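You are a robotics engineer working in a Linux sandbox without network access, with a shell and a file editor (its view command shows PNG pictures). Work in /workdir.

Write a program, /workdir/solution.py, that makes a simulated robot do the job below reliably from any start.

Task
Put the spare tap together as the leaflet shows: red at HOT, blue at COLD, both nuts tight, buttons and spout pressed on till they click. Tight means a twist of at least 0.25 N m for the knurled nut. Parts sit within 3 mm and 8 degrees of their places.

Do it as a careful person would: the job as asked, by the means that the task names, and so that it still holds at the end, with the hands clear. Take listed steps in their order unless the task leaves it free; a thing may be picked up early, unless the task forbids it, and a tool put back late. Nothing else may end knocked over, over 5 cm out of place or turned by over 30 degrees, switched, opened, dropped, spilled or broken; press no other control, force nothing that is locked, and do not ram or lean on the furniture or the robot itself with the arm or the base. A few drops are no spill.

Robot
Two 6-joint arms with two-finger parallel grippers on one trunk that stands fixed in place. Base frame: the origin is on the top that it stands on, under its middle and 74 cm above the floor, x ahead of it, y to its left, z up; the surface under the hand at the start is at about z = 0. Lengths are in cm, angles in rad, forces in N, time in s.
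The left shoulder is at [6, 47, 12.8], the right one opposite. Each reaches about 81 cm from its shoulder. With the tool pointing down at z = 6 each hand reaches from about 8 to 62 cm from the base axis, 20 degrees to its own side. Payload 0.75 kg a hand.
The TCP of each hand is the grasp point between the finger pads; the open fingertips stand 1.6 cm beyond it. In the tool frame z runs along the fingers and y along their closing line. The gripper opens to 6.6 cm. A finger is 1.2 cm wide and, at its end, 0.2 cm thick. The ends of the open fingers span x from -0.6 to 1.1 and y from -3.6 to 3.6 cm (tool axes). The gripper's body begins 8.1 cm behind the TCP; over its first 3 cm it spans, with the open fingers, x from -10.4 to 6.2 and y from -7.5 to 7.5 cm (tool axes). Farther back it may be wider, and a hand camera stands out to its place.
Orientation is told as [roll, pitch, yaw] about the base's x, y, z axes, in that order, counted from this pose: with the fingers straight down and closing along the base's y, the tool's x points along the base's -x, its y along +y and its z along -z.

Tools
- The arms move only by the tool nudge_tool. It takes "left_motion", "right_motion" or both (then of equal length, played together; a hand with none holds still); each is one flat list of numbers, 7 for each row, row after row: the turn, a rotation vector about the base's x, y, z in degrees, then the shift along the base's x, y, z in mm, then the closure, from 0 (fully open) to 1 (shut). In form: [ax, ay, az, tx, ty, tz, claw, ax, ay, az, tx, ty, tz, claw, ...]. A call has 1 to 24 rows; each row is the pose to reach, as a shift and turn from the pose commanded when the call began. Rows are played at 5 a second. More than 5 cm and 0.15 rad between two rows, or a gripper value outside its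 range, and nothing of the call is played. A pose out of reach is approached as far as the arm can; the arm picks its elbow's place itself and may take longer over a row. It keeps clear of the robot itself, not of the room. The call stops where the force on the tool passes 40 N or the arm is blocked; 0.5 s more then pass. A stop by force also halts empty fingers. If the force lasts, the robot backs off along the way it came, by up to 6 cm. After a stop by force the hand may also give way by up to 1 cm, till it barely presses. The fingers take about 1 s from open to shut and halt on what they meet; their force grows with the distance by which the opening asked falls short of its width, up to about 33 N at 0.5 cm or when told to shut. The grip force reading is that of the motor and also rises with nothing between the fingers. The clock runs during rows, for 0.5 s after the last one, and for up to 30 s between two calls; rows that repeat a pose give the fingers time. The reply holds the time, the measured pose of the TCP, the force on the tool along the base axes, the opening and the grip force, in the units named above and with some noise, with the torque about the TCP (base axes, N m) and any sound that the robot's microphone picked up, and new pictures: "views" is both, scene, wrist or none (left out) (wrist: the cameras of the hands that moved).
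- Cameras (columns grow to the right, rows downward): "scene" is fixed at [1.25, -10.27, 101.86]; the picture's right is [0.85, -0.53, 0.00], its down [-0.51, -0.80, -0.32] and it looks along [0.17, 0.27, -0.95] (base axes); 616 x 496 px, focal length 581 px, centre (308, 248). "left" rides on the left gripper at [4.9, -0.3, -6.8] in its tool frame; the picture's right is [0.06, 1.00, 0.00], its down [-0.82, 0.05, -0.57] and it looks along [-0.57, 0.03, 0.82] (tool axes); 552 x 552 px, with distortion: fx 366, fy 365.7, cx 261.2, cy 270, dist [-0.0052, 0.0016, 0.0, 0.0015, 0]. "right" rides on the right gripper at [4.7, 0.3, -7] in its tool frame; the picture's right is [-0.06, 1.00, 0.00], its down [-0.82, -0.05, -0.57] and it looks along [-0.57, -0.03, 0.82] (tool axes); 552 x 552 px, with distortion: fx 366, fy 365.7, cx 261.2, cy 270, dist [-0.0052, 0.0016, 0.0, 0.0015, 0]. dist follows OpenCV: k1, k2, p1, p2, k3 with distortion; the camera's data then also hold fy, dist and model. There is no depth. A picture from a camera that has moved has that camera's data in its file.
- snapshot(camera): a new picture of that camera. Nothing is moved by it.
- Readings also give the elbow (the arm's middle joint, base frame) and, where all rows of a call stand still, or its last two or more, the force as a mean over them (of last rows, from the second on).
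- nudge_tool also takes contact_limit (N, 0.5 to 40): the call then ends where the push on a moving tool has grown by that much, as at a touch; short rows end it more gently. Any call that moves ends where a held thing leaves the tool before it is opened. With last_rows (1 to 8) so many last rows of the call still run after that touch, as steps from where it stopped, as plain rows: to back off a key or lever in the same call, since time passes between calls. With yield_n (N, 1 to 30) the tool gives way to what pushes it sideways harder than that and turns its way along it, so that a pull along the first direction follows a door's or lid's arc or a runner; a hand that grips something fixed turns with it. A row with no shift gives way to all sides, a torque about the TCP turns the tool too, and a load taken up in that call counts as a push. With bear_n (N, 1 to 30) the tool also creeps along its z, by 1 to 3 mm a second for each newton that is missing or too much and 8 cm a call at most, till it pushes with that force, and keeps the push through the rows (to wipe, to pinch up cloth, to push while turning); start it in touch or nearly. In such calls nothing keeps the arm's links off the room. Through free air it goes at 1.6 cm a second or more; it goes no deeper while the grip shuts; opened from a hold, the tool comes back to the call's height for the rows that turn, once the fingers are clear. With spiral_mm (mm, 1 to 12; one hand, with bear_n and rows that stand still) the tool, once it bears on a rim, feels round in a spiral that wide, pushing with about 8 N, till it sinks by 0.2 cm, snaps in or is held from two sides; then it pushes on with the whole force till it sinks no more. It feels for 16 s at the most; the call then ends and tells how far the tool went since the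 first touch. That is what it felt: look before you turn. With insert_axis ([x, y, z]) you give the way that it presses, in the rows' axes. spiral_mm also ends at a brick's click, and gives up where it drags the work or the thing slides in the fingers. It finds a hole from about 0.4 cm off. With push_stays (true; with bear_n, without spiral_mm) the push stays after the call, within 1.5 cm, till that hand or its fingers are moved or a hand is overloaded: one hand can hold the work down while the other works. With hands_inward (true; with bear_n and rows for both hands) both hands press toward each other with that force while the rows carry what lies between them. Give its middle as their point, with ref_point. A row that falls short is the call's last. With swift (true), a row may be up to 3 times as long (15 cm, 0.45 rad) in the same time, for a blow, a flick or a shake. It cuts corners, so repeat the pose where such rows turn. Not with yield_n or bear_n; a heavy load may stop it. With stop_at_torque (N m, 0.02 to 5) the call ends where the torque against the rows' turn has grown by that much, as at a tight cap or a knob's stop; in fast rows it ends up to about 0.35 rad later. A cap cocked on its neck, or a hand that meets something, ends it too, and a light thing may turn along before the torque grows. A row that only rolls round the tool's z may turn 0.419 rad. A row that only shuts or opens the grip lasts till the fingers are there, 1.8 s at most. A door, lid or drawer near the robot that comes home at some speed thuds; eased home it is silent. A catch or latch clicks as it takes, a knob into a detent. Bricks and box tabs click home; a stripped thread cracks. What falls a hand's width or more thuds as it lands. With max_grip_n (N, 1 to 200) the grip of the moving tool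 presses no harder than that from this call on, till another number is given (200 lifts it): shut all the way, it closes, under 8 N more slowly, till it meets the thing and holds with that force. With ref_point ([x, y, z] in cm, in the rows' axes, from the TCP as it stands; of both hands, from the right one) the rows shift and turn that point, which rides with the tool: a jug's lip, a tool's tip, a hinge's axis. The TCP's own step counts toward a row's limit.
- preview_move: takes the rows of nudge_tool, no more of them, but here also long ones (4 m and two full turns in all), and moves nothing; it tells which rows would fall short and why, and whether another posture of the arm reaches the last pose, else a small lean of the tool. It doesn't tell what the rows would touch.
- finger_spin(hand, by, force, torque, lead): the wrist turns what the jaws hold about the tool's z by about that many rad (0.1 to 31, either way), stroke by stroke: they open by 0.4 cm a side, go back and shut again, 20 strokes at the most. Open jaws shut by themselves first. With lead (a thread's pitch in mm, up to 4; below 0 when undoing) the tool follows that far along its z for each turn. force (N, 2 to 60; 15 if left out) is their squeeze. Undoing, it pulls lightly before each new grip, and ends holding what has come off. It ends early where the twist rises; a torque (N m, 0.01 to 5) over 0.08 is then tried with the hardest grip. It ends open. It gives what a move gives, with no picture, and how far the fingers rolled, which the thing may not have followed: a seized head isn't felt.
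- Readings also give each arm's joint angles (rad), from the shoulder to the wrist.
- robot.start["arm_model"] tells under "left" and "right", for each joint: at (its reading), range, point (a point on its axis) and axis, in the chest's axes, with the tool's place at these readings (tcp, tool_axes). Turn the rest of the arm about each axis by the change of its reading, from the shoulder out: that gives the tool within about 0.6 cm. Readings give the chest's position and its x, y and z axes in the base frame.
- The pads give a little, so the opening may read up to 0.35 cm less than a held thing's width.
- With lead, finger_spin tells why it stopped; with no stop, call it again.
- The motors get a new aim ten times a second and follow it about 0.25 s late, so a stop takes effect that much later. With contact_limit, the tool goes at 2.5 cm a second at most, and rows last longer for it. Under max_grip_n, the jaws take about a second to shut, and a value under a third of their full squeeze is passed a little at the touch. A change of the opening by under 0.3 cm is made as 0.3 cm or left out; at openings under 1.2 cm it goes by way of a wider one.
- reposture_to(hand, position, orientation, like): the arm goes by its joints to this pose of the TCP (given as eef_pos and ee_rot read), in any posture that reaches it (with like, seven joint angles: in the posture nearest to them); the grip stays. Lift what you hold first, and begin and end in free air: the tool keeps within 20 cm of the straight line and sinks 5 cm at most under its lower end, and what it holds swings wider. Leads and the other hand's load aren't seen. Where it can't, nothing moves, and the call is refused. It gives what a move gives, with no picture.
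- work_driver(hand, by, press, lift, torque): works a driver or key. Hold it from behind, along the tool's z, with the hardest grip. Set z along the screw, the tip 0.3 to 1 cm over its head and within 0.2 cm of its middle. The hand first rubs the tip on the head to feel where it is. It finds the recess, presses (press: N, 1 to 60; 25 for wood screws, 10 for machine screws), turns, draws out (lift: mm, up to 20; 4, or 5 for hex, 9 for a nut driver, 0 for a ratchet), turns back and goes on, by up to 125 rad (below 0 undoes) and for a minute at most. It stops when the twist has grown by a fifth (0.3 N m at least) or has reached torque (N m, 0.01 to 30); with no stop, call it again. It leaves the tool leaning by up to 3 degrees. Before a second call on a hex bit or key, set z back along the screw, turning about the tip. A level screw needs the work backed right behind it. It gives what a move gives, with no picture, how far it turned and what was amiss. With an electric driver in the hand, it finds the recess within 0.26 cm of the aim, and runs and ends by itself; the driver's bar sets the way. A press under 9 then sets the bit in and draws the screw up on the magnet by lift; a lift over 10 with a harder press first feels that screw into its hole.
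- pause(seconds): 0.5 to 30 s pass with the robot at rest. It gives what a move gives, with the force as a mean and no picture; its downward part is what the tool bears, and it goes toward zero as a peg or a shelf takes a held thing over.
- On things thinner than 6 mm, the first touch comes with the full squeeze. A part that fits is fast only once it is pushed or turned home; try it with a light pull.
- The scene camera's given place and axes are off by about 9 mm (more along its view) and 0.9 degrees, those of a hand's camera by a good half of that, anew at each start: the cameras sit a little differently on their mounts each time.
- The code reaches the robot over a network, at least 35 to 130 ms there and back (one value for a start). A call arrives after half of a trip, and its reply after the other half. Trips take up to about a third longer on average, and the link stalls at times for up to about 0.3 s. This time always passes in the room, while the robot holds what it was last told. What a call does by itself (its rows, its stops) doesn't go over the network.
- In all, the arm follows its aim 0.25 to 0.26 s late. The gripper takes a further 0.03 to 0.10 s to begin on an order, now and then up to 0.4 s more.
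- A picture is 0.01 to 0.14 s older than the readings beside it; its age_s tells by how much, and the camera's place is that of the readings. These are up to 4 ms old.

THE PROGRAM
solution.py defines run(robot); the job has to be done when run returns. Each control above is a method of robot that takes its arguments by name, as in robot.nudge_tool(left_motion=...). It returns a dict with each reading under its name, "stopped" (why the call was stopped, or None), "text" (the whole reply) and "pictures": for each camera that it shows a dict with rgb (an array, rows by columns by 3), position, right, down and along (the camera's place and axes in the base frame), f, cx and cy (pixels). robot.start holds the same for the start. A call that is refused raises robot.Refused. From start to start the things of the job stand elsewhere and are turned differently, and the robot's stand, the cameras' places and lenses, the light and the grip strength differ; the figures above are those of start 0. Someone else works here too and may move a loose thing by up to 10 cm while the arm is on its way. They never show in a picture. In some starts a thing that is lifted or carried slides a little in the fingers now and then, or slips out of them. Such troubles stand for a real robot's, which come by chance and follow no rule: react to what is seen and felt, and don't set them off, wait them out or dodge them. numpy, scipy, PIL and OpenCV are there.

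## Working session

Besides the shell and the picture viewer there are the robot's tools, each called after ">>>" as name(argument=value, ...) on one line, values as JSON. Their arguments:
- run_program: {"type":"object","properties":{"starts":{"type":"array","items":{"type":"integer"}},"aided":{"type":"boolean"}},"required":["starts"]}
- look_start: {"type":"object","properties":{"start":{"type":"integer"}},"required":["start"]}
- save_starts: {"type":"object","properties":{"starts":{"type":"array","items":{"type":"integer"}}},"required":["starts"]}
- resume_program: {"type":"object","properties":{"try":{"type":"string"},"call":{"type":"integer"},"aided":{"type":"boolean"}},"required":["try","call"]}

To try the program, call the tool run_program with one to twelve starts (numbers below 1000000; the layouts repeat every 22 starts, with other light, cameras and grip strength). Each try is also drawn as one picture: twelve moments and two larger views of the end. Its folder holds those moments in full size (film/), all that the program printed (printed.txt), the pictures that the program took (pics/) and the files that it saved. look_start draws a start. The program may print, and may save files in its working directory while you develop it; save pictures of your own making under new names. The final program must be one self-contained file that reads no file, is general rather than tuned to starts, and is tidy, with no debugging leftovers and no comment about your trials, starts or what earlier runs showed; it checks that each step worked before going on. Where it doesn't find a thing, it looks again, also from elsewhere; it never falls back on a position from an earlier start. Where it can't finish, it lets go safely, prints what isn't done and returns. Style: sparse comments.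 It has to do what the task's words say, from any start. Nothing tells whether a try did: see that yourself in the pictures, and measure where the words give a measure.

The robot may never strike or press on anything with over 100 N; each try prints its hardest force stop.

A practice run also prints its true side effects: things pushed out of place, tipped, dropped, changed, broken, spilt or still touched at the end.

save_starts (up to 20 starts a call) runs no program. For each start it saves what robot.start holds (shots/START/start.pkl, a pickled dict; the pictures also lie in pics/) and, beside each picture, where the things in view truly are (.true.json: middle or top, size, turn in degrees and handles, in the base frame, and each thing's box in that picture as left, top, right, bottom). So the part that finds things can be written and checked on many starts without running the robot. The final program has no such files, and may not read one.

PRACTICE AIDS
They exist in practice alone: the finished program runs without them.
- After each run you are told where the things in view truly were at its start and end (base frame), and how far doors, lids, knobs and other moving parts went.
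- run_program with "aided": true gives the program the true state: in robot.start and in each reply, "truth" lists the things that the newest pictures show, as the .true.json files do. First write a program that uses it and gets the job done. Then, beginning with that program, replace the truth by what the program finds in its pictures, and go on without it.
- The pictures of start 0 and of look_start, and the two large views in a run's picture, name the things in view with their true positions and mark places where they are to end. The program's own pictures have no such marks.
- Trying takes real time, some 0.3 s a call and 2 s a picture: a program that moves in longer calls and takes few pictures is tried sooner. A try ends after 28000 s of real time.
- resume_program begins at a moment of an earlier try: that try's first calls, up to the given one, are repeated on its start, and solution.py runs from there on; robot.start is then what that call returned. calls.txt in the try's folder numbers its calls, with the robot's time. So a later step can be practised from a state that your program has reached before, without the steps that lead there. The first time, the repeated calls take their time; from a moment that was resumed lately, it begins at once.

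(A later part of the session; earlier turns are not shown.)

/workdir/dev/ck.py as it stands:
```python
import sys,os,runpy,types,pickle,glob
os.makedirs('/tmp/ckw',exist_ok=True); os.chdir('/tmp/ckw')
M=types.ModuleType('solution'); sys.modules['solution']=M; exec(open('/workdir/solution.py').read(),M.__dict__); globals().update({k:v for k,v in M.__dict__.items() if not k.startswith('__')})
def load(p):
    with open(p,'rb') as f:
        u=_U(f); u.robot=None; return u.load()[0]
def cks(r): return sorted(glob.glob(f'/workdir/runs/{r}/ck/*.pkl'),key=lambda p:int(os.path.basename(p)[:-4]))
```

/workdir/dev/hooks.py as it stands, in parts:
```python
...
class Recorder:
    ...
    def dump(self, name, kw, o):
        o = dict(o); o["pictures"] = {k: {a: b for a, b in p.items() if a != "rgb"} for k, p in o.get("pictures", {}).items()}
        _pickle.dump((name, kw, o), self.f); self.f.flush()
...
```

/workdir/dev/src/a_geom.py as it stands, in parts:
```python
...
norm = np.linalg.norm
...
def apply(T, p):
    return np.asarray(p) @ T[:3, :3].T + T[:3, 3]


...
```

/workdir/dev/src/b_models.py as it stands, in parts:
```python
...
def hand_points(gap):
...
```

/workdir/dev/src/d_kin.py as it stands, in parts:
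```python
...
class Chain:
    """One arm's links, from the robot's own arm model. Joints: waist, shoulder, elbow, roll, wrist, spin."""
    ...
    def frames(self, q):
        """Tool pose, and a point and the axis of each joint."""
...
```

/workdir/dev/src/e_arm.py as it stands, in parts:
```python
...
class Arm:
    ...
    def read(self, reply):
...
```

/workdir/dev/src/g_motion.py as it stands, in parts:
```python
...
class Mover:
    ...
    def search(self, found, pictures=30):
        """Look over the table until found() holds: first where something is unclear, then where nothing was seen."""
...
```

>>> run_program(starts=[49])

```text
start 49: the program ran to its end; ended at 265 s after 2606 calls; force stops 0; side effects: none; picture: runs/018_start49/film.png
truly, at the start (base frame, cm): red cartridge middle [42.6, 10.0, 3.2], turned 49.0 degrees; valve cover middle [27.7, 30.5, 1.7], turned 95.0 degrees; square handle middle [21.8, 43.4, 1.1], turned 2.0 degrees; blue cartridge middle [28.8, 5.9, 3.2], turned 22.0 degrees; valve cover middle [38.6, 25.1, 1.7], turned 145.0 degrees; square handle middle [41.9, 38.6, 1.1], turned 75.0 degrees; spout flange middle [21.4, -19.8, 0.7], turned -130.0 degrees; knurled nut middle [12.3, 13.7, 0.8], turned -142.0 degrees; red button middle [18.8, 21.8, 0.6], turned 6.0 degrees; knurled nut middle [21.8, -8.8, 0.8], turned 133.0 degrees; blue button middle [13.9, 21.0, 0.6], turned 102.0 degrees; tap spout middle [27.8, -34.7, 2.1], turned 91.0 degrees; spout stand middle [37.7, -22.0, 1.7], turned -90.0 degrees; cartridge stand middle [21.5, 12.0, 0.7], turned -90.0 degrees; leaflet middle [60.4, 6.0, 13.3], turned -87.0 degrees
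truly, at the end (base frame, cm): red cartridge middle [42.6, 10.0, 3.2], turned 49.0 degrees; valve cover middle [27.7, 30.5, 1.7], turned 95.0 degrees; square handle middle [21.8, 43.4, 1.1], turned 2.0 degrees; blue cartridge middle [28.8, 5.9, 3.2], turned 22.0 degrees; valve cover middle [38.6, 25.1, 1.7], turned 145.0 degrees; square handle middle [41.9, 38.6, 1.1], turned 75.0 degrees; spout flange middle [21.4, -19.8, 0.7], turned -130.0 degrees; knurled nut middle [12.3, 13.7, 0.8], turned -142.0 degrees; red button middle [18.8, 21.8, 0.6], turned 6.0 degrees; knurled nut middle [21.8, -8.8, 0.8], turned 133.0 degrees; blue button middle [13.9, 21.0, 0.6], turned 102.0 degrees; tap spout middle [27.8, -34.7, 2.1], turned 91.0 degrees; spout stand middle [37.7, -22.0, 1.7], turned -90.0 degrees
```

```bash
cd /workdir; cat > /tmp/a.py <<'E'
import pickle,re,collections
D=pickle.load(open('/workdir/runs/018_start49/self.pkl','rb'))
c=collections.Counter(); ex={}
for h,p,t in D:
    k=tuple(sorted(set(re.sub(r'[-\d.]+','#',x) for x in re.findall(r'row \d+: ([^;)]*)',t)))); c[k]+=1; ex[k]=t
for k,v in c.most_common(8): print(v,k,'\n    ',ex[k][:500])
E
python /tmp/a.py
```

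```text
2072 () 
     every row is in reach
476 ('joint # at its end (# is at the shoulder',) 
     right hand would fall short: row 6, 7, 8, 9, 10, 11, 12, 13, 14 (row 6: joint 6 at its end (1 is at the shoulder); short by 1.5 cm and 1.187 rad; another posture of the arm reaches the last pose)
52 ("the arm would meet the robot's body",) 
     right hand would fall short: row 14 (row 14: the arm would meet the robot's body; short by 3.1 cm and 0.017 rad; no clear posture reaches the last pose from here)
```

```bash
cd /workdir; cat > /tmp/a.py <<'E'
exec(open('/workdir/dev/ck.py').read())
import re
D=pickle.load(open('/workdir/runs/018_start49/self.pkl','rb')); st=pickle.load(open('/workdir/shots/5/start.pkl','rb')); ch={h:Chain(st,h) for h in('left','right')}
good=[];bad=[]
for h,p,t in D:
    m=re.search(r'\(row (\d+): ([^;]*);',t); k=int(m[1])-1 if m else 14
    good+=[(h,q) for q in p[8:k]]
    if m and 'body' in m[2]: bad.append((h,p[k],float(re.search(r'short by ([\d.]+)',t)[1])))
for h,q in [('right',[-0.29,-0.18,2.67,0.71,1.05,0.79]),('right',[0.38,-0.59,2.8,0.87,0.74,1.45]),('right',[0.41,-0.65,2.82,0.85,0.73,1.5])]: bad.append((h,np.array(q),0))
H=hand_points(6.6)
def feat(h,q):
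    T,J,_=ch[h].frames(q); P=apply(T,H); s=ch[h].shoulder
    db=norm((P-s)[:,:2],axis=1)+np.maximum(P[:,2]-17,0); i=db.argmin()
    dt=norm(P[:,:2],axis=1); j=dt.argmin()
    fore=np.linspace(J[2],J[3],8)
    return np.r_[db[i],H[i],P[i,2]],np.r_[dt[j],H[j],P[j,2]],norm(fore[:,:2],axis=1).min()
np.set_printoptions(precision=1)
for h,q,s in sorted(bad,key=lambda b:b[1][2]):
    f=feat(h,q); print(h[0],np.round(q,2).tolist(),s,f[0] if f[0][0]<f[1][0]+5 else '', 'T' ,f[1] if f[1][0]<15 else '')
G=np.array([np.r_[feat(h,q)[0][0],feat(h,q)[1][0],q[2],q[4]] for h,q in good]); print(len(G),np.percentile(G[:,0],[0,.1,1,5]),np.percentile(G[:,1],[0,.1,1,5]),np.percentile(G[:,2],[100,99.9,99,95]).tolist())
pickle.dump((good,bad),open('/workdir/dev/self.pkl','wb'))
E
python /tmp/a.py | sed 's/  */ /g'
```

```text
r [2.04, 0.07, 1.59, -0.42, 1.55, 0.23] 0.8 T [ 7.1 -3. -7.5 -8.1 32. ]
r [1.56, 0.2, 2.12, 0.35, 0.48, 2.89] 3.1 T [ 4.6 6.2 -1. -6. 10.1]
r [-0.34, -0.27, 2.44, -0.11, 1.73, -2.26] 0.8 [ 7.5 -0.1 3.5 1.6 12.9] T 
r [-0.71, -0.21, 2.44, 0.05, 1.52, -2.35] 1.1 [ 8.9 -0.1 3.5 1.6 8.7] T 
r [-0.04, 0.12, 2.46, 0.24, 1.48, -0.49] 2.6 [ 8.9 0.9 -3.5 1.6 2.6] T 
r [0.25, 0.07, 2.48, 0.4, 1.41, -0.06] 1.8 [10.3 1. -3.7 1. 3.6] T 
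l [0.4, -0.29, 2.48, -0.14, 1.29, 1.84] 0.5 [10.7 -1. -7.5 -8.1 17.1] T 
r [0.34, -0.39, 2.48, 0.12, 1.34, 0.95] 0.7 [ 9.3 3. -5.9 -4. 14.4] T 
r [2.16, -0.28, 2.49, -0.22, 1.4, -0.24] 1.5 [10.3 3. 5.9 -4. 12.5] T 
l [0.39, -0.27, 2.5, 0.16, 1.21, 0.88] 0.4 [10.4 3. -7.5 -8.1 15.6] T 
r [-0.05, -0.22, 2.51, -0.14, 1.39, -2.75] 0.4 [ 8.1 -11.2 2.4 -8.1 19. ] T 
r [0.66, -0.3, 2.52, 0.11, 1.27, 2.0] 0.9 [ 9.2 -3. -7.5 -8.1 16.8] T 
r [-0.23, -0.32, 2.53, -0.25, 1.6, -2.27] 3.2 [ 8.7 -2.2 3.9 -4. 15.9] T 
l [-2.23, -0.05, 2.54, 0.36, 1.42, -0.45] 2.8 [ 9. 6.2 -1. -6. 12.5] T 
r [0.2, -0.39, 2.55, 0.16, 1.3, 1.37] 2.6 [ 8.4 -1. -7.5 -8.1 17. ] T 
r [-1.08, 0.1, 2.55, 0.37, 1.39, -1.62] 3.9 [ 7.5 3. 5.9 -4. 10.3] T 
l [1.0, -0.17, 2.55, -0.28, 1.21, 1.1] 0.7 [10.1 3. -5.9 -4. 10.5] T 
l [0.42, -0.53, 2.57, 0.02, 1.39, 0.59] 1.2 [ 7.3 3. -5.9 -4. 14.5] T 
r [0.87, -0.13, 2.57, -0.38, 1.52, -0.67] 3.1 [ 6.8 3. 5.9 -4. 13.9] T 
l [0.54, -0.25, 2.58, 0.25, 1.47, -1.11] 2.5 [ 6.8 3. 5.9 -4. 14.5] T 
r [1.65, -0.39, 2.59, 0.06, 1.23, -1.21] 3.1 [ 7.4 3. 7.5 -8.1 16.1] T 
l [1.43, -0.07, 2.59, -0.26, 1.28, 1.89] 5.0 [ 6.8 1.1 -4.1 0.2 5. ] T 
l [1.8, -1.14, 2.59, -0.47, 1.93, 2.06] 1.6 [ 4.5 3. -3.9 -4. 18.8] T 
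r [0.42, -0.57, 2.6, 0.07, 1.33, 0.55] 2.2 [ 7. 3. -5.9 -4. 13.4] T 
l [-0.67, -0.19, 2.61, -0.44, 1.17, 0.16] 1.2 [10.1 6.2 1. -6. 11.3] T 
l [-0.67, -0.58, 2.62, -0.06, 1.22, -2.38] 0.9 [ 6.7 -11.2 2.4 -8.1 16.7] T 
l [-1.05, -0.19, 2.62, -0.21, 1.26, -1.54] 4.4 [ 6.6 -2.2 5.9 -4. 10. ] T 
r [-0.23, -0.65, 2.62, 0.03, 1.24, 0.79] 2.2 [ 6.7 3. -7.5 -8.1 17.2] T 
l [1.18, -0.38, 2.63, -0.1, 1.1, 2.41] 0.5 [ 8.5 -3. -7.5 -8.1 13.7] T 
r [-0.81, -0.67, 2.64, 0.52, 1.93, 1.43] 0.5 [ 5. -8.6 -2.4 -8.1 17.7] T 
l [1.18, 0.06, 2.66, -0.95, 1.04, 2.64] 0.6 [11.2 3. -7.5 -8.1 5. ] T 
r [1.64, -0.31, 2.66, 0.07, 0.99, -1.09] 3.0 [ 7.9 3. 7.5 -8.1 12. ] T 
l [1.78, -0.31, 2.66, -0.37, 1.25, 0.24] 3.0 [ 7.2 6.2 1. -6. 12.2] T 
r [-0.29, -0.18, 2.67, 0.71, 1.05, 0.79] 0 [ 9.8 -3. -7.5 -8.1 8.6] T 
r [0.52, -0.66, 2.67, -0.1, 1.01, 1.84] 0.6 [ 7.1 -3. -7.5 -9.6 16.2] T 
l [-1.92, -0.72, 2.68, 0.15, 1.24, -2.8] 2.6 [ 3.8 -11.2 2.4 -8.1 17.1] T 
l [-1.62, -0.39, 2.68, 0.19, 0.94, -1.94] 1.2 [ 8.4 -3. 7.5 -8.1 12.1] T 
l [-0.19, -0.3, 2.68, 0.21, 0.88, -2.1] 1.4 [ 8.4 -3. 7.5 -8.1 10.7] T 
r [0.27, -0.51, 2.69, -0.15, 0.94, 2.25] 1.3 [ 7.6 -3. -7.5 -11.1 15.6] T 
r [0.81, -0.35, 2.69, -0.69, 1.26, -0.62] 0.8 [ 7.4 3. 7.5 -11.1 17. ] T 
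r [0.32, -0.89, 2.7, 0.14, 1.29, 2.66] 0.4 [ 1.3 -11.2 -2.4 -8.1 16.6] T 
l [0.05, -0.17, 2.71, -0.67, 1.02, -1.51] 2.9 [ 7.9 -11.2 2.4 -8.1 5.9] T 
l [0.31, -0.39, 2.71, 0.06, 0.81, 1.09] 2.6 [ 8.1 3. -7.5 -11.1 13.4] T 
r [-1.2, -0.38, 2.73, 0.07, 0.97, -2.45] 3.1 [ 7.3 -3. 7.5 -8.1 11.2] T 
l [-1.27, -0.41, 2.74, -0.0, 0.9, 1.07] 2.9 [ 6.4 3. -7.5 -8.1 10.9] T 
r [2.32, -0.15, 2.76, -0.67, 1.07, 1.13] 3.1 [ 7.9 6.2 -1. -6. 7.2] T 
l [0.42, -0.31, 2.79, 0.69, 0.97, -2.97] 3.7 [ 6.6 -3. 7.5 -9.6 9.8] T 
l [0.68, -0.24, 2.8, -0.67, 1.17, 1.15] 1.2 [ 6.4 6.2 -1. -8.5 10.3] T 
r [0.38, -0.59, 2.8, 0.87, 0.74, 1.45] 0 [ 9.1 -11.2 -2.4 -13.5 11. ] T 
l [0.65, -0.6, 2.81, 0.07, 0.54, 1.52] 0.4 [ 8.5 -1. -7.5 -11.1 11.9] T 
r [0.41, -0.65, 2.82, 0.85, 0.73, 1.5] 0 [ 8.3 -11.2 -2.4 -13.5 11.2] T 
l [0.93, -0.45, 2.83, -0.62, 0.95, 1.05] 0.9 [ 7. 6.2 -1. -8.5 9.7] T 
l [0.5, -0.25, 2.86, 1.08, 0.73, -0.38] 2.5 [ 8.5 3. -7.5 -11.1 6.8] T 
r [-1.6, -0.41, 2.9, 0.86, 0.92, -1.47] 3.1 [ 6.9 3.5 3.5 -18. 17.2] T 
r [0.45, -0.29, 2.91, 1.38, 0.82, -0.21] 1.6 [ 8. 3.5 -3.5 -22. 18.1] T 
12736 [ 3. 5.6 8.8 13.6] [0.2 1. 4. 6. ] [2.9128033571176966, 2.7730814769137373, 2.6138492665618958, 2.436343738036374]
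```

```bash
cd /workdir; wc -l dev/src/*.py; cat dev/src/a_geom.py dev/src/b_models.py
```

```text
  202 dev/src/a_geom.py
  126 dev/src/b_models.py
  280 dev/src/c_view.py
   60 dev/src/d_kin.py
  255 dev/src/e_arm.py
  289 dev/src/f_world.py
  186 dev/src/g_motion.py
  136 dev/src/h_plan.py
  391 dev/src/i_job.py
 1925 total
"""Assemble the spare tap. Lengths are in cm; poses are 4x4 matrices."""
import copy
import itertools
from contextlib import suppress

import cv2
import numpy as np
from scipy.linalg import block_diag
from scipy.spatial.transform import Rotation

norm = np.linalg.norm
rad = np.radians
EX, EY, EZ = np.eye(3)


# ---------------------------------------------------------------- geometry

def unit(v):
    return v / (norm(v, axis=-1, keepdims=True) + 1e-12)


def rot(v):
    x, y, z = v
    a = np.sqrt(x * x + y * y + z * z) + 1e-12
    k = np.array([[0, -z, y], [z, 0, -x], [-y, x, 0]]) / a
    return np.eye(3) + np.sin(a) * k + (1 - np.cos(a)) * k @ k


def rotvec(R):
    return Rotation.from_matrix(R[:3, :3]).as_rotvec()


def pose(p=(0, 0, 0), R=None):
    T = np.eye(4)
    T[:3, 3] = p
    if R is not None:
        T[:3, :3] = R
    return T


def turn(axis, degrees):
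    return pose(R=rot(axis * rad(degrees)))


def inv(T):
    return pose(-T[:3, :3].T @ T[:3, 3], T[:3, :3].T)


def apply(T, p):
    return np.asarray(p) @ T[:3, :3].T + T[:3, 3]


def twist(x):
    return pose(x[:3], rot(x[3:]))


def untwist(T):
    return np.r_[T[:3, 3], rotvec(T)]


def shifted(T, d):
    return pose(T[:3, 3] + d, T[:3, :3])


def blend(A, B, s):
    return pose(A[:3, 3] * (1 - s) + B[:3, 3] * s, rot(rotvec(B[:3, :3] @ A[:3, :3].T) * s) @ A[:3, :3])


def distance(A, B):
    return norm(A[:3, 3] - B[:3, 3])


def angle(A, B):
    return np.degrees(np.arccos(np.clip((np.sum(A[:3, :3] * B[:3, :3]) - 1) / 2, -1, 1)))


def tilt(T):
    return np.degrees(np.arccos(np.clip(T[2, 2], -1, 1)))


def heading(T):
    return np.degrees(np.arctan2(T[1, 0] - T[0, 1], T[0, 0] + T[1, 1]))


def standing(x, y, yaw=0.0, z=0.0):
    return pose((x, y, z), rot(EZ * rad(yaw)))


def adjoint(T):
    """Maps a small twist in T's own frame to the frame that T is given in."""
    A = np.zeros((6, 6))
    A[:3, :3] = A[3:, 3:] = T[:3, :3]
    A[:3, 3:] = np.cross(T[:3, 3], T[:3, :3].T).T
    return A


def thin_out(points, cell):
    return points[np.unique(np.round(points / cell), axis=0, return_index=True)[1]]


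def spread(shift, degrees, T=None):
    """Covariance of a twist with these deviations; with T they are along the base's axes, for a twist of T."""
    cov = np.diag(np.r_[np.broadcast_to(shift, 3), rad(np.broadcast_to(degrees, 3))] ** 2)
    A = np.eye(6) if T is None else adjoint(pose(R=T[:3, :3].T))
    return A @ cov @ A.T


# ------------------------------------------------------------ solid models

TABLE, BRASS, WHITE, RED, BLUE, WOOD, DARK, HOLE = range(8)


def circle(r, z, n=28):
    a = (np.arange(n) + 0.5) * 2 * np.pi / n
    return np.c_[1.004 * r * np.cos(a), 1.004 * r * np.sin(a), np.full(n, z)]


def rect(hx, hy, z, r=0.0):
    steps = (0.0, 45.0, 90.0) if r else (0.0,)
    return np.array([[sx * (hx - r) + r * np.cos(rad(90 * k + a)), sy * (hy - r) + r * np.sin(rad(90 * k + a)), z]
                     for k, (sx, sy) in enumerate(((1, 1), (-1, 1), (-1, -1), (1, -1))) for a in steps])


class Model:
    """Convex pieces for ray casting and collisions, and points along their edges for fitting."""

    def __init__(self, spacing=0.2):
        self.spacing = spacing
        self.pieces, self.edges, self.holes = [], [], []

    def loft(self, rings, material, at=(0, 0, 0), convex=True, fitted=True):
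        V = np.array(rings, float) + at
        nxt = np.roll(V, -1, 1)
        side = unit(np.cross(nxt[1:] - V[:-1], V[1:] - nxt[:-1]) * np.sign(
            np.cross(V[0] - V[0].mean(0), nxt[0] - V[0]).sum(0) @ (V[1].mean(0) - V[0].mean(0))))
        cap = unit(np.cross(V - V.mean(1, keepdims=True), nxt - V).sum(1))
        cap *= np.sign(cap[0] @ (V[1].mean(0) - V[0].mean(0)))
        for a, b in [(0, len(V) - 1)] if convex else [(k, k + 1) for k in range(len(V) - 1)]:
            pts = V[a:b + 1].reshape(-1, 3)
            n = np.vstack([side[a:b].reshape(-1, 3), -cap[a], cap[b]])
            centre = pts.mean(0)
            self.pieces.append((n, (pts @ n.T).max(0), material, centre, norm(pts - centre, axis=1).max(), pts))
        if fitted:
            faces = np.concatenate([np.broadcast_to(-cap[0], V[:1].shape), side, np.broadcast_to(cap[-1], V[:1].shape)])
            self._edge(V, nxt, faces[:-1], faces[1:], material)
            self._edge(V[:-1], V[1:], np.roll(side, 1, 1), side, material)
        return self

    def box(self, lo, hi, material, fitted=True):
        c, h = (np.array(lo) + hi) / 2, (np.array(hi) - lo) / 2
        return self.loft([rect(h[0], h[1], -h[2]), rect(h[0], h[1], h[2])], material, c, fitted=fitted)

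    def hole(self, ring, up=1.0):
        n = np.broadcast_to(EZ * up, ring.shape)
        a, b = ring, np.roll(ring, -1, 0)
        self._edge(a, b, n, unit(np.cross(EZ, b - a)), HOLE)
        self.holes.append((ring, EZ * up))
        return self

    def _edge(self, a, b, n1, n2, material):
        rows = np.concatenate([a, b, n1, n2], -1).reshape(-1, 12)
        self.edges.append(np.c_[rows, np.full(len(rows), material)])

    def done(self):
        E = np.vstack(self.edges)
        length = norm(E[:, 3:6] - E[:, :3], axis=1)
        count = np.maximum(1, np.round(length / self.spacing)).astype(int)
        self.edge_of = i = np.repeat(np.arange(len(E)), count)
        self.share = np.concatenate([(np.arange(c) + 0.5) / c for c in count])[:, None]
        self.points = E[i, :3] * (1 - self.share) + E[i, 3:6] * self.share
        self.tangent = unit(E[i, 3:6] - E[i, :3])
        self.n1, self.n2, self.material = E[i, 6:9], E[i, 9:12], E[i, 12].astype(int)
        self.length = (length / count)[i]
        self.corners = np.vstack([p[5] for p in self.pieces])
        self.centre = (self.corners.min(0) + self.corners.max(0)) / 2
        self.radius = norm(self.corners - self.centre, axis=1).max()
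        self.probes = np.vstack([0.75 * p[5][::1 + len(p[5]) // 24] + 0.25 * p[3] for p in self.pieces])
        self.skin = thin_out(self.points, 0.6)
        return self

    def cast(self, origin, rays):
        """Distance and material of the first hit of each unit ray."""
        depth, material = np.full(len(rays), np.inf), np.zeros(len(rays), int)
        for n, d, mat, centre, radius, _ in self.pieces:
            c = centre - origin
            i = np.flatnonzero(c @ c - np.maximum(rays @ c, 0) ** 2 < radius ** 2)
            if len(i):
                slope = rays[i] @ n.T + 1e-12
                t = (d - n @ origin) / slope
                enter = np.where(slope < 0, t, -np.inf).max(1)
                hit = (enter < np.where(slope > 0, t, np.inf).min(1)) & (enter > 0) & (enter < depth[i])
                depth[i[hit]], material[i[hit]] = enter[hit], mat
        return depth, material

    def clearance(self, points, limit=3.0):
        """Roughly the distance of each point from the model, up to the limit."""
        out = np.full(len(points), float(limit))
        for n, d, _, centre, radius, _ in self.pieces:
            i = np.flatnonzero(((points - centre) ** 2).sum(1) < (radius + limit) ** 2)
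            if len(i):
                out[i] = np.minimum(out[i], (points[i] @ n.T - d).max(1))
        return out


DECK_TOP, SEAT_SPACING = 4.0, 10.0
FULL_GAP = 6.6
PINCH = np.array([0.35, 0.0, 1.25])  # where the fingertips meet a part, in the tool frame


def deck_model():
    m = Model(0.35).loft([rect(4.5, 14.5, 2.3, 0.15), rect(4.5, 14.5, 3.9, 0.15), rect(4.4, 14.4, DECK_TOP, 0.1)], WHITE)
    for side in (-1, 0, 1):
        at = (0, side * SEAT_SPACING, DECK_TOP)
        m.loft([rect(2.2, 2.2, 0, 0.24), rect(2.2, 2.2, 0.42, 0.24), rect(2.12, 2.12, 0.5, 0.16)], BRASS, at)
        if side:
            m.loft([circle(1.55, 0.5), circle(1.55, 2.13), circle(1.44, 2.24)], BRASS, at)
            m.box((-4.5, 13.5 * side - 1, 0), (4.5, 13.5 * side + 1, 2.3), WOOD, fitted=False)
            m.box((-1.1, 15.6 * side - 1.1, 0), (1.1, 15.6 * side + 1.1, 0.3), WHITE, fitted=False)
        else:
            m.loft([rect(0.87, 0.87, 0.5), rect(0.87, 0.87, 3.48), rect(0.67, 0.67, 3.68)], BRASS, at)
    return m


def leaflet_model():
    side = [(-9.6, 0.1), (-9.3, 0.1), (4.8, 26.3), (4.5, 26.3)]
    m = Model(0.8).loft([[(y, -x, z) for y, z in side] for x in (-21.1, 21.1)], WHITE)
    return m.box((-9.3, -21.1, 0), (9.6, 21.1, 0.3), WHITE, fitted=False)


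def spout_stand_model():
    m = Model(0.3).box((-4, -6.25, 0), (4, 6.25, 1.4), WOOD)
    for y in (-2.75, 2.75):  # the peg is at one of these two places
        m.box((-0.8, y - 0.8, 1.4), (0.8, y + 0.8, 3.3), WOOD, fitted=False)
    return m


def cartridge_model(colour):
    m = Model(0.15).loft([circle(1.04, 0), circle(1.04, 1.7)], colour)
    m.box((-1.44, -0.24, 1.4), (1.44, 0.24, 1.75), BRASS)
    m.loft([circle(0.65, 1.7, 16), circle(0.65, 3.07, 16)], BRASS)
    m.box((-0.38, -0.38, 3.07), (0.38, 0.38, 5.32), BRASS)
    return m.loft([circle(0.3, 5.32, 12), circle(0.3, 6.2, 12)], BRASS)


def slab_model(half, height, bevel, foot=0.0):
    rings = [rect(half, half, foot, 0.25), rect(half, half, height - bevel, 0.25), rect(half - 0.3, half - 0.3, height, 0.1)]
    return Model(0.15).loft(rings, BRASS)


def disc_model(radius, height, chamfer, colour):
    return Model(0.15).loft([circle(radius, 0), circle(radius, height - chamfer), circle(radius - chamfer, height)], colour)


def spout_model():
    m = Model(0.25).loft([rect(2.02, 2.02, 0, 0.2), rect(2.02, 2.02, 9.0, 0.2)], BRASS)
    m.loft([rect(2.17, 2.17, 8.85, 0.25), rect(2.17, 2.17, 9.7, 0.25), rect(1.85, 1.85, 10.0, 0.1)], BRASS)
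    outer = [(-1.9, 8.26), (-3.7, 9.61), (-5.6, 10.41), (-7.6, 10.63), (-9.5, 10.21), (-11.0, 9.26), (-12.15, 7.91)]
    inner = [(-1.9, 5.6), (-3.8, 7.76), (-5.6, 8.8), (-7.4, 9.17), (-9.0, 8.9), (-10.3, 8.14), (-11.11, 7.21)]
    w = 1.48
    m.loft([[(a, w, b), (a, -w, b), (c, -w, d), (c, w, d)] for (a, b), (c, d) in zip(outer, inner)], BRASS, convex=False)
    return m.loft([circle(0.65, 6.6, 8), circle(0.65, 7.7, 8)], DARK, (-10.7, 0, 0), fitted=False)


def finger_model(gap, root=-5.6):
    m = Model(0.15)
    for side in (1, -1):
        rings = []
        for z in (root, 1.6):
            t = (1.6 - z) / 4.1
            x0, x1, y0, y1 = -0.13 - 1.485 * t, 0.87 + 0.81 * t, gap / 2 + 0.415 * t, gap / 2 + 0.16 + 1.82 * t
            rings.append([(x1, side * y1, z), (x0, side * y1, z), (x0, side * y0, z), (x1, side * y0, z)])
        m.loft(rings, DARK)
    m.done()
    m.n1[m.points[:, 2] < -2.2] = 0  # only the tapered ends are fitted
    return m


def block(lo, hi, cell=1.6):
    """Points that fill a box."""
    axes = [np.linspace(a, b, 2 + int((b - a) / cell)) for a, b in zip(lo, hi)]
    return np.stack(np.meshgrid(*axes), -1).reshape(-1, 3)


PALM = np.vstack([block((-3, -7.5, -11.1), (3, 7.5, -8.1), 2.2), block((-11.2, -2.4, -13.5), (-6, 2.4, -8.1), 2.8),
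                  block((3, -1, -8.5), (6.2, 1, -6.0), 2.6), block((-3.5, -3.5, -22), (3.5, 3.5, -14), 4.1)])


def hand_points(gap):
    tips = block((0, 0, -1), (1, 1, 1), 0.6)
    points = []
    for z in (1.6, 1.0, 0.2, -1.0, -2.5, -4.0, -6.0):
        t = (1.6 - max(z, -4.0)) / 4.1
        x = -0.13 - 1.485 * t + tips[:, 0] * (1 + 2.3 * t + (z < -3))
        y = np.sign(tips[:, 2] + 0.01) * (gap / 2 + 0.415 * t + np.round(tips[:, 1]) * (0.16 + 1.4 * t))
        points.append(np.unique(np.c_[x, y, np.full(len(x), z)], axis=0))
    return np.vstack(points + [PALM])


class Kind:
    """A sort of thing: its shape, how many there are, and the turn about z that leaves it looking the same."""

    def __init__(self, name, model, colour, count=1, symmetry=0, loose=True):
        self.name, self.model, self.colour = name, model.done(), colour
        self.count, self.symmetry, self.loose = count, symmetry, loose
        self.size = norm(model.corners[:, :2], axis=1).max()

    def resting(self, R):
        """The pose with that orientation in which it stands on the table, its middle over the origin."""
        middle = R[:3, :3] @ self.model.centre
        return shifted(R, -np.r_[middle[:2], apply(R, self.model.corners)[:, 2].min()])


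DECK = Kind("deck", deck_model(), WHITE, symmetry=180, loose=False)
LEAFLET = Kind("leaflet", leaflet_model(), WHITE, symmetry=360, loose=False)
SPOUT_STAND = Kind("spout stand", spout_stand_model(), WOOD, symmetry=180, loose=False)
CARTRIDGE_STAND = Kind("cartridge stand", Model(0.3).box((-5, -2.2, 0), (5, 2.2, 1.4), WOOD), WOOD, symmetry=180, loose=False)
RED_CARTRIDGE = Kind("red cartridge", cartridge_model(RED), RED, symmetry=180)
BLUE_CARTRIDGE = Kind("blue cartridge", cartridge_model(BLUE), BLUE, symmetry=180)
NUT = Kind("nut", disc_model(1.89, 1.6, 0.06, BRASS).hole(circle(0.756, 1.6)), BRASS, 2)
COVER = Kind("cover", slab_model(2.6, 3.3, 0.44).hole(circle(0.733, 3.3)), BRASS, 2, 90)
HANDLE = Kind("handle", slab_model(2.2, 2.1, 0.3, 0.7).hole(rect(0.433, 0.433, 2.1))
              .loft([circle(1.2, 0, 12), circle(1.2, 0.7, 12)], BRASS, fitted=False), BRASS, 2, 90)
RED_BUTTON = Kind("red button", disc_model(0.99, 1.17, 0.14, RED), RED)
BLUE_BUTTON = Kind("blue button", disc_model(0.99, 1.17, 0.14, BLUE), BLUE)
FLANGE = Kind("flange", slab_model(2.7, 1.3, 0.3).hole(rect(0.968, 0.968, 1.3)), BRASS, 1, 90)
SPOUT = Kind("spout", spout_model(), BRASS, symmetry=360)
CARTRIDGES, BUTTONS = (RED_CARTRIDGE, BLUE_CARTRIDGE), (RED_BUTTON, BLUE_BUTTON)
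ON_TABLE = (*CARTRIDGES, NUT, COVER, HANDLE, *BUTTONS, FLANGE, SPOUT, SPOUT_STAND, CARTRIDGE_STAND)
```

```bash
cd /workdir; cat dev/src/c_view.py dev/src/d_kin.py
```

```text
# ------------------------------------------------------------------ vision

def ramp(x, lo, hi):
    return np.clip((x - lo) / (hi - lo), 0, 1)


def table_colour(rgb, known=None):
    """The table's tint in this picture. It is the bluest of the large surfaces."""
    r, g, b = np.log(cv2.blur(rgb.astype(np.float32), (5, 5))[::4, ::4].reshape(-1, 3) + 6).T
    tint = np.c_[(r + g) / 2 - b, r - g]
    if known is None:
        return np.median(tint[tint[:, 0] < np.percentile(tint[:, 0], 3) + 0.1], 0)
    plain = norm(tint - known, axis=1) < 0.1
    return (known + np.median(tint[plain], 0)) / 2 if plain.mean() > 0.12 else known


class View:
    """A picture with its lens, and maps of how much each pixel looks like each material."""

    def __init__(self, picture, balance):
        self.f, self.fy = picture["f"], picture.get("fy", picture["f"])
        self.cx, self.cy = picture["cx"], picture["cy"]
        self.dist = np.array(picture.get("dist", np.zeros(5)), float)
        u, _, vt = np.linalg.svd(np.array([picture["right"], picture["down"], picture["along"]], float).T)
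        self.told = pose(picture["position"], u @ vt)
        self.rgb = cv2.GaussianBlur(picture["rgb"].astype(np.float32), (0, 0), 0.7)
        self.height, self.width = self.rgb.shape[:2]
        r, g, b = np.moveaxis(np.log(self.rgb + 6), 2, 0)
        self.yellow = (r + g) / 2 - b - balance[0]
        self.red = r - g - balance[1]
        self.light = (r + g + b) / 3
        self.maps = np.dstack([self.yellow, self.red, self.light]).astype(np.float32)
        self.blocked = np.zeros(self.rgb.shape[:2], np.float32)
        warm = self.red - 0.3 * self.yellow
        self.looks = {
            TABLE: ramp(np.abs(self.yellow), 0.14, 0.08) * ramp(np.abs(self.red), 0.12, 0.07),
            BRASS: ramp(self.yellow, 0.36, 0.54) * ramp(warm, 0.17, 0.12),
            WOOD: ramp(self.yellow, 0.42, 0.52) * ramp(warm, 0.13, 0.18) * ramp(warm, 0.42, 0.3),
            RED: ramp(warm, 0.3, 0.5),
            BLUE: ramp(-self.yellow, 0.1, 0.25),
        }
        plain = self.light[self.looks[TABLE] > 0.5]
        level = np.median(plain) if len(plain) > 2000 else np.median(self.light) - 0.3
        self.looks[WHITE] = (ramp(self.yellow, 0.14, 0.22) * ramp(self.yellow, 0.55, 0.45) * ramp(warm, 0.25, 0.2)
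                             * ramp(self.light - level, -0.1, 0.15))

    def _distortion(self, x, y):
        k1, k2, p1, p2, k3 = self.dist
        r2 = np.minimum(x * x + y * y, 3)
        k = r2 * (k1 + r2 * (k2 + r2 * k3))
        return x * k + 2 * p1 * x * y + p2 * (r2 + 2 * x * x), y * k + p1 * (r2 + 2 * y * y) + 2 * p2 * x * y

    def project(self, P):
        z = np.maximum(P[..., 2], 0.5)
        x, y = P[..., 0] / z, P[..., 1] / z
        dx, dy = self._distortion(np.clip(x, -2, 2), np.clip(y, -2, 2))
        return np.stack([(x + dx) * self.f + self.cx, (y + dy) * self.fy + self.cy], -1)

    def rays(self, uv):
        x, y = (uv[..., 0] - self.cx) / self.f, (uv[..., 1] - self.cy) / self.fy
        dx, dy = self._distortion(x, y)
        return unit(np.stack([x - dx, y - dy, np.ones_like(x)], -1))

    def inside(self, uv, margin=3):
        return (uv > margin).all(-1) & (uv[..., 0] < self.width - 1 - margin) & (uv[..., 1] < self.height - 1 - margin)

    def sample(self, image, uv):
        flat = uv.reshape(len(uv), -1, 2).astype(np.float32)
        out = cv2.remap(image, flat[..., 0], flat[..., 1], cv2.INTER_LINEAR, borderMode=cv2.BORDER_REPLICATE)
        return out.reshape(uv.shape[:-1] + image.shape[2:])

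    def outlines(self, model, T):
        """Picture polygons of a model's pieces, the farthest first, then of its holes."""
        shapes = []
        for piece in sorted(model.pieces, key=lambda p: -norm(apply(T, p[3]))):
            P = apply(T, piece[5])
            if P[:, 2].min() < 1 < P[:, 2].max():
                a, b = P[P[:, 2] >= 1][:, None], P[P[:, 2] < 1][None]
                P = np.vstack([a[:, 0], (a + (b - a) * (a[..., 2:] - 1) / (a[..., 2:] - b[..., 2:])).reshape(-1, 3)])
            if P[:, 2].min() > 0.9:
                shapes.append((cv2.convexHull(self.project(P).astype(np.float32))[:, 0], piece[2]))
        eye = inv(T)[:3, 3]
        return shapes + [(self.project(apply(T, ring)), HOLE) for ring, n in model.holes if (eye - ring[0]) @ n > 0]

    def mask(self, model, T, grow=0):
        out = np.zeros((self.height, self.width), np.uint8)
        for polygon, _ in self.outlines(model, T):
            corners = np.round(polygon * 8).astype(np.int32)
            cv2.fillConvexPoly(out, corners, 1, shift=3)
            if grow:
                cv2.polylines(out, [corners], True, 1, 2 * grow, shift=3)
        return out

    def agreement(self, model, T, others):
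        """The share of a model that is in plain sight, and the share of that where the table shows instead."""
        P = apply(T, model.probes)
        uv = self.project(P)
        clear = self.inside(uv) & (P[:, 2] > 1.5) & (self.sample(self.blocked, uv) < 0.01)
        if clear.any():
            clear &= cast(others, unit(P))[0] > model.cast(inv(T)[:3, 3], unit(P) @ T[:3, :3])[0] - 0.1
        return clear.mean(), self.sample(self.looks[TABLE], uv)[clear].sum() / max(clear.sum(), 1)


class Evidence:
    """Coarse maps of what speaks for or against each material, where the picture is not yet accounted for."""

    def __init__(self, view, unexplained, step):
        self.view, self.step, self.pad = view, step, 40

        def coarse(image):
            small = cv2.resize(image.astype(np.float32), None, fx=1 / step, fy=1 / step, interpolation=cv2.INTER_AREA)
            return cv2.copyMakeBorder(small, *[self.pad] * 4, cv2.BORDER_CONSTANT)

        self.of = {m: coarse(view.looks[m] * unexplained) for m in (BRASS, WHITE, RED, BLUE, WOOD)}
        table, total = coarse(view.looks[TABLE] * (view.blocked < 0.01)), sum(self.of.values())
        self.inner = {m: 1.4 * e - 0.4 * total - 2 * table for m, e in self.of.items()}
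        self.inner[HOLE] = 0.3 * table - 0.5 * self.of[BRASS]

    def match(self, model, T, colour, slide):
        """Best gain of a model's silhouette within so many pixels of its place, and its offset there."""
        shapes = [((p + 0.5) / self.step - 0.5 + self.pad, m) for p, m in self.view.outlines(model, T)]
        if not shapes:
            return -np.inf, np.zeros(2)
        r = min(int(slide / self.step) + 1, self.pad - 1)
        points, size = np.vstack([p for p, _ in shapes]), np.array(self.inner[HOLE].shape[::-1])
        lo = np.clip(np.floor(points.min(0)) - 3, r, size - r - 1).astype(int)
        hi = np.clip(np.ceil(points.max(0)) + 3, lo + 1, size - r).astype(int)
        label = np.zeros((hi - lo)[::-1], np.uint8)
        for polygon, material in shapes:
            inset = polygon - 0.35 * unit(polygon - polygon.mean(0))
            cv2.fillConvexPoly(label, np.round((inset - lo) * 8).astype(np.int32), material, shift=3)
        window = np.s_[lo[1] - r:hi[1] + r, lo[0] - r:hi[0] + r]
        ring = (cv2.dilate(label, np.ones((5, 5))) > 0) & (label == 0)
        layers = [(self.inner[m], label == m) for m in {m for _, m in shapes} if m in self.inner]
        gain = sum(cv2.matchTemplate(e[window], t.astype(np.float32), cv2.TM_CCORR)
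                   for e, t in layers + [(-0.6 * self.of[colour], ring)])
        _, best, _, at = cv2.minMaxLoc(gain)
        return best * self.step ** 2, (np.array(at) - r) * self.step


def cast(bodies, rays):
    """First hit of camera rays among (model, pose in the camera) pairs."""
    depth, material = np.full(len(rays), np.inf), np.zeros(len(rays), int)
    for model, T in bodies:
        c = apply(T, model.centre)
        if len(rays) and c @ c - max((rays @ c).max(), 0) ** 2 < model.radius ** 2:
            d, m = model.cast(inv(T)[:3, 3], rays @ T[:3, :3])
            material = np.where(d < depth, m, material)
            depth = np.minimum(d, depth)
    return depth, material


def contrast(maps, inner, outer):
    """A value that falls from 1 to 0 where the inner material gives way to the outer one."""
    yellow, red, light = np.moveaxis(maps, -1, 0)
    if inner == outer or inner == HOLE:
        return light * (-2.0 if inner == HOLE else 2.0)
    if RED in (inner, outer):
        value, first = ramp(red - 0.3 * np.maximum(yellow - 0.4, 0), *((0.15, 0.8) if BRASS not in (inner, outer) else (0.4, 0.9))), RED
    elif DARK in (inner, outer):
        value, first = -1.2 * light, DARK
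    elif BLUE in (inner, outer):
        value, first = ramp(-yellow, *((0.08, 0.45) if TABLE in (inner, outer) else (-0.6, 0.4))), BLUE
    elif TABLE in (inner, outer):
        value, first = -ramp(yellow, 0.08, 0.6 if WHITE not in (inner, outer) else 0.4), TABLE
    elif WHITE in (inner, outer):
        value, first = -ramp(yellow, 0.5, 1.0), WHITE
    else:
        value, first = ramp(red - 0.35 * yellow, 0.0, 0.25), WOOD
    return value if inner == first else -value


class Outline:
    """The visible edge points of a posed model, and what the picture shows across them."""

    def __init__(self, view, model, T, others=(), reach=8, inner_edges=True, lifted=False):
        P = apply(T, model.points)
        eye = inv(T)[:3, 3] - model.points
        f1, f2 = (model.n1 * eye).sum(1), (model.n2 * eye).sum(1)
        hole = model.material == HOLE
        rim = (f1 > 0.25 * norm(eye, axis=1)) & ((f2 > 0) | (not lifted))
        i = np.flatnonzero(np.where(hole, rim, f1 * f2 < 0) & (P[:, 2] > 1.5))
        uv = view.project(P[i])
        along = view.project(P[i] + 0.01 * model.tangent[i] @ T[:3, :3].T) - uv
        normal = unit(along[:, ::-1] * [1, -1])
        outward = np.where(hole[i, None], -model.n2[i], model.n1[i] / np.abs(f1[i, None]) + model.n2[i] / np.abs(f2[i, None]))
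        normal *= np.sign(((view.project(P[i] + 0.01 * unit(outward) @ T[:3, :3].T) - uv) * normal).sum(1))[:, None]
        weight = np.minimum(norm(along, axis=1) * 100 * model.length[i] / 6, 1)
        keep = view.inside(uv)
        i, uv, normal, weight = i[keep], uv[keep], normal[keep], weight[keep]
        own = norm(P[i], axis=1)
        bodies = [(model, T), *others]
        ahead, _ = cast(bodies, unit(P[i]) if len(i) else P[i])
        behind, outer = cast(bodies, view.rays(uv + 2.5 * normal))
        inner = model.material[i]
        keep = (ahead > own - 0.12) & ((behind > own + 0.05) | (inner == HOLE) | ((outer != inner) & (behind > own - 0.3)))
        if lifted:  # anything may show through a hole
            inner, outer = (np.where(hole[i], BRASS, m) for m in (inner, outer))
            keep |= hole[i] & (ahead > own - 0.12)
        if not inner_edges:
            keep &= inner != outer
        self.in_picture = weight[keep].sum()
        if keep.any():
            keep &= view.sample(view.blocked, uv) < 0.01
        self.index, self.uv, self.normal = i[keep], uv[keep], normal[keep]
        self.inner, self.outer = inner[keep], outer[keep]
        self.weight = weight[keep] * np.where(self.inner == self.outer, 0.3, 1)
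        self.view, self.points, self.reach = view, model.points[self.index], reach
        if len(self.index):
            self._scan()

    def _scan(self):
        steps = np.arange(-self.reach - 2, self.reach + 3)
        at = self.uv[:, None] + steps[:, None] * self.normal[:, None]
        maps, rgb = self.view.sample(self.view.maps, at), self.view.sample(self.view.rgb, at)
        value = np.zeros(at.shape[:2])
        for a, b in set(zip(self.inner, self.outer)):
            k = (self.inner == a) & (self.outer == b)
            value[k] = contrast(maps[k], a, b)
        fall = 0.5 * (value[:, :-4] + value[:, 1:-3] - value[:, 3:-1] - value[:, 4:])
        same = (self.inner == self.outer)[:, None]
        self.score = np.clip(np.where(same, np.abs(fall), fall), 0, 1)
        self.score[self.view.sample(self.view.blocked, at[:, 2:-2]) > 0.01] = 0
        self.slope = norm(rgb[:, 2:] - rgb[:, :-2], axis=2)
        self.steps = steps[2:-2]

    def match(self, expected, sigma):
        """Offset and strength of the likeliest edge near the expected offsets."""
        rows = np.arange(len(expected))
        k = (self.score * (0.02 + np.exp(-0.5 * ((self.steps - expected[:, None]) / sigma) ** 2))).argmax(1)
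        strength = self.score[rows, k]
        near = np.clip(k[:, None] + [0, 1, 2], 1, self.slope.shape[1] - 2)
        j = near[rows, self.slope[rows[:, None], near].argmax(1)]
        a, b, c = (self.slope[rows, j + d] for d in (-1, 0, 1))
        peak = (b >= a) & (b >= c)
        fine = np.clip(0.5 * (a - c) / np.minimum(a - 2 * b + c, -1e-6), -0.5, 0.5)
        return np.where(peak, j - 1 + fine, k) - self.reach, ramp(strength, 0.06, 0.4) * np.where(peak, 1, 0.4)

    def offsets(self, T):
        """How far each point has moved along its normal at pose T, and the derivative by a twist."""
        P = apply(T, self.points)
        n = self.normal * self.view.f / P[:, 2:]
        g = np.c_[n, -(n * P[:, :2]).sum(1) / P[:, 2]] @ T[:3, :3]
        return ((self.view.project(P) - self.uv) * self.normal).sum(1), np.c_[g, np.cross(self.points, g)]


class Fit:
    """A model's pose in a picture; info is what the picture tells about a twist in the model's frame."""

    def __init__(self, T, info=None, pull=None, quality=0.0, amount=0.0, seen=0.0):
        self.T, self.quality, self.amount, self.seen = T, quality, amount, seen
        self.info = np.zeros((6, 6)) if info is None else info
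        self.pull = np.zeros(6) if pull is None else pull


def fit(view, model, T, cov, others=(), reaches=(12, 5, 3), start=None, lifted=False):
    """Refine the pose T, known up to the covariance cov, from the model's edges."""
    prior, T0, T = np.linalg.inv(cov), T, T if start is None else start
    for reach in reaches:
        line = Outline(view, model, T, others, reach, reach < 6, lifted)
        if len(line.index) < 6:
            return Fit(T0)
        for sigma in np.geomspace(max(reach * 0.7, 2), max(reach * 0.2, 1.2), 4):
            offset, J = line.offsets(T)
            found, strength = line.match(offset, sigma)
            scale = max(sigma * 0.5, 0.6)
            x, away = np.zeros(6), untwist(inv(T0) @ T)
            for _ in range(3):
                error = found - offset - J @ x
                w = line.weight * strength / (1 + (error / scale) ** 2) ** 1.5 / (1.5 * scale) ** 2
                H = J.T @ (J * w[:, None])
                x = np.linalg.solve(H + prior, J.T @ (w * (found - offset)) - prior @ away)
            T = T @ twist(x)
    error = found - line.offsets(T)[0]
    good = line.weight * strength * (np.abs(error) < 1.3)
    main = line.inner != line.outer
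    return Fit(T, H, J.T @ (w * error), good[main].sum() / (line.weight[main].sum() + 1), good.sum(),
               line.weight.sum() / (line.in_picture + 1e-6))


# -------------------------------------------------------------- kinematics

DOWN = np.diag([-1.0, 1, -1])


class Chain:
    """One arm's links, from the robot's own arm model. Joints: waist, shoulder, elbow, roll, wrist, spin."""

    def __init__(self, start, hand):
        model, used = start["arm_model"][hand], [0, 1, 3, 4, 5, 6]
        chest = pose(start["chest position"], np.array(start["chest axes"]).T)
        point = apply(chest, np.array(model["point"])[used])
        self.shoulder = point[1]
        self.upper, self.fore = norm(point[2] - point[1]), norm(point[4] - point[2])
        self.hand = norm(apply(chest, model["tcp"]) - point[4])
        self.side = 1 if hand == "left" else -1
        rise = np.arcsin((point[2, 2] - point[1, 2]) / self.upper)
        if (point[2] - point[1])[:2] @ (point[4] - point[1])[:2] < 0:
            rise = np.pi - rise
        self.crank = np.pi / 2 - rise - model["at"][1]
        limits = np.array(model["range"])[used]
        self.low, self.high = limits[:, 0], limits[:, 1]

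    def frames(self, q):
        """Tool pose, and a point and the axis of each joint."""
        A = rot(EZ * q[0])
        B = A @ rot(EY * (q[1] + self.crank - np.pi / 2))
        C = A @ rot(EY * (q[1] + q[2] - np.pi / 2))
        D = C @ rot(EX * q[3])
        E = D @ rot(EY * q[4])
        elbow = self.shoulder + B[:, 0] * self.upper
        wrist = elbow + C[:, 0] * self.fore
        R = E @ rot(EX * q[5]) @ np.array([[0, 0, 1.0], [0, 1, 0], [-1, 0, 0]])
        points = np.array([self.shoulder, self.shoulder, elbow, wrist, wrist, wrist])
        return pose(wrist + E[:, 0] * self.hand, R), points, np.array([EZ, A[:, 1], A[:, 1], C[:, 0], D[:, 1], E[:, 0]])

    def tool(self, q):
        return self.frames(q)[0]

    def jacobian(self, q):
        """Shift and turn of the TCP, in base axes, for each joint."""
        T, points, axes = self.frames(q)
        return np.vstack([np.cross(axes, T[:3, 3] - points).T, axes.T])

    def stretch(self, T):
        return norm(T[:3, 3] - T[:3, 2] * self.hand - self.shoulder)

    def joints(self, T):
        w = T[:3, 3] - T[:3, 2] * self.hand - self.shoulder
        a, b = self.upper, self.fore
        d = np.clip(norm(w), 5, a + b - 1e-3)
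        waist = np.arctan2(w[1], w[0])
        rise = np.arctan2(w[2], np.hypot(w[0], w[1])) + np.arccos((a * a + d * d - b * b) / (2 * a * d))
        bend = np.pi - np.arccos((a * a + b * b - d * d) / (2 * a * b))
        M = (rot(EZ * waist) @ rot(EY * (bend - rise))).T @ T[:3, :3]
        wrist, roll = np.arccos(np.clip(M[0, 2], -1, 1)), np.arctan2(M[1, 2], -M[2, 2])
        N = (rot(EX * roll) @ rot(EY * wrist)).T @ M
        return np.array([waist, np.pi / 2 - rise - self.crank, bend + self.crank, roll, wrist, np.arctan2(N[2, 1], N[1, 1])])
```

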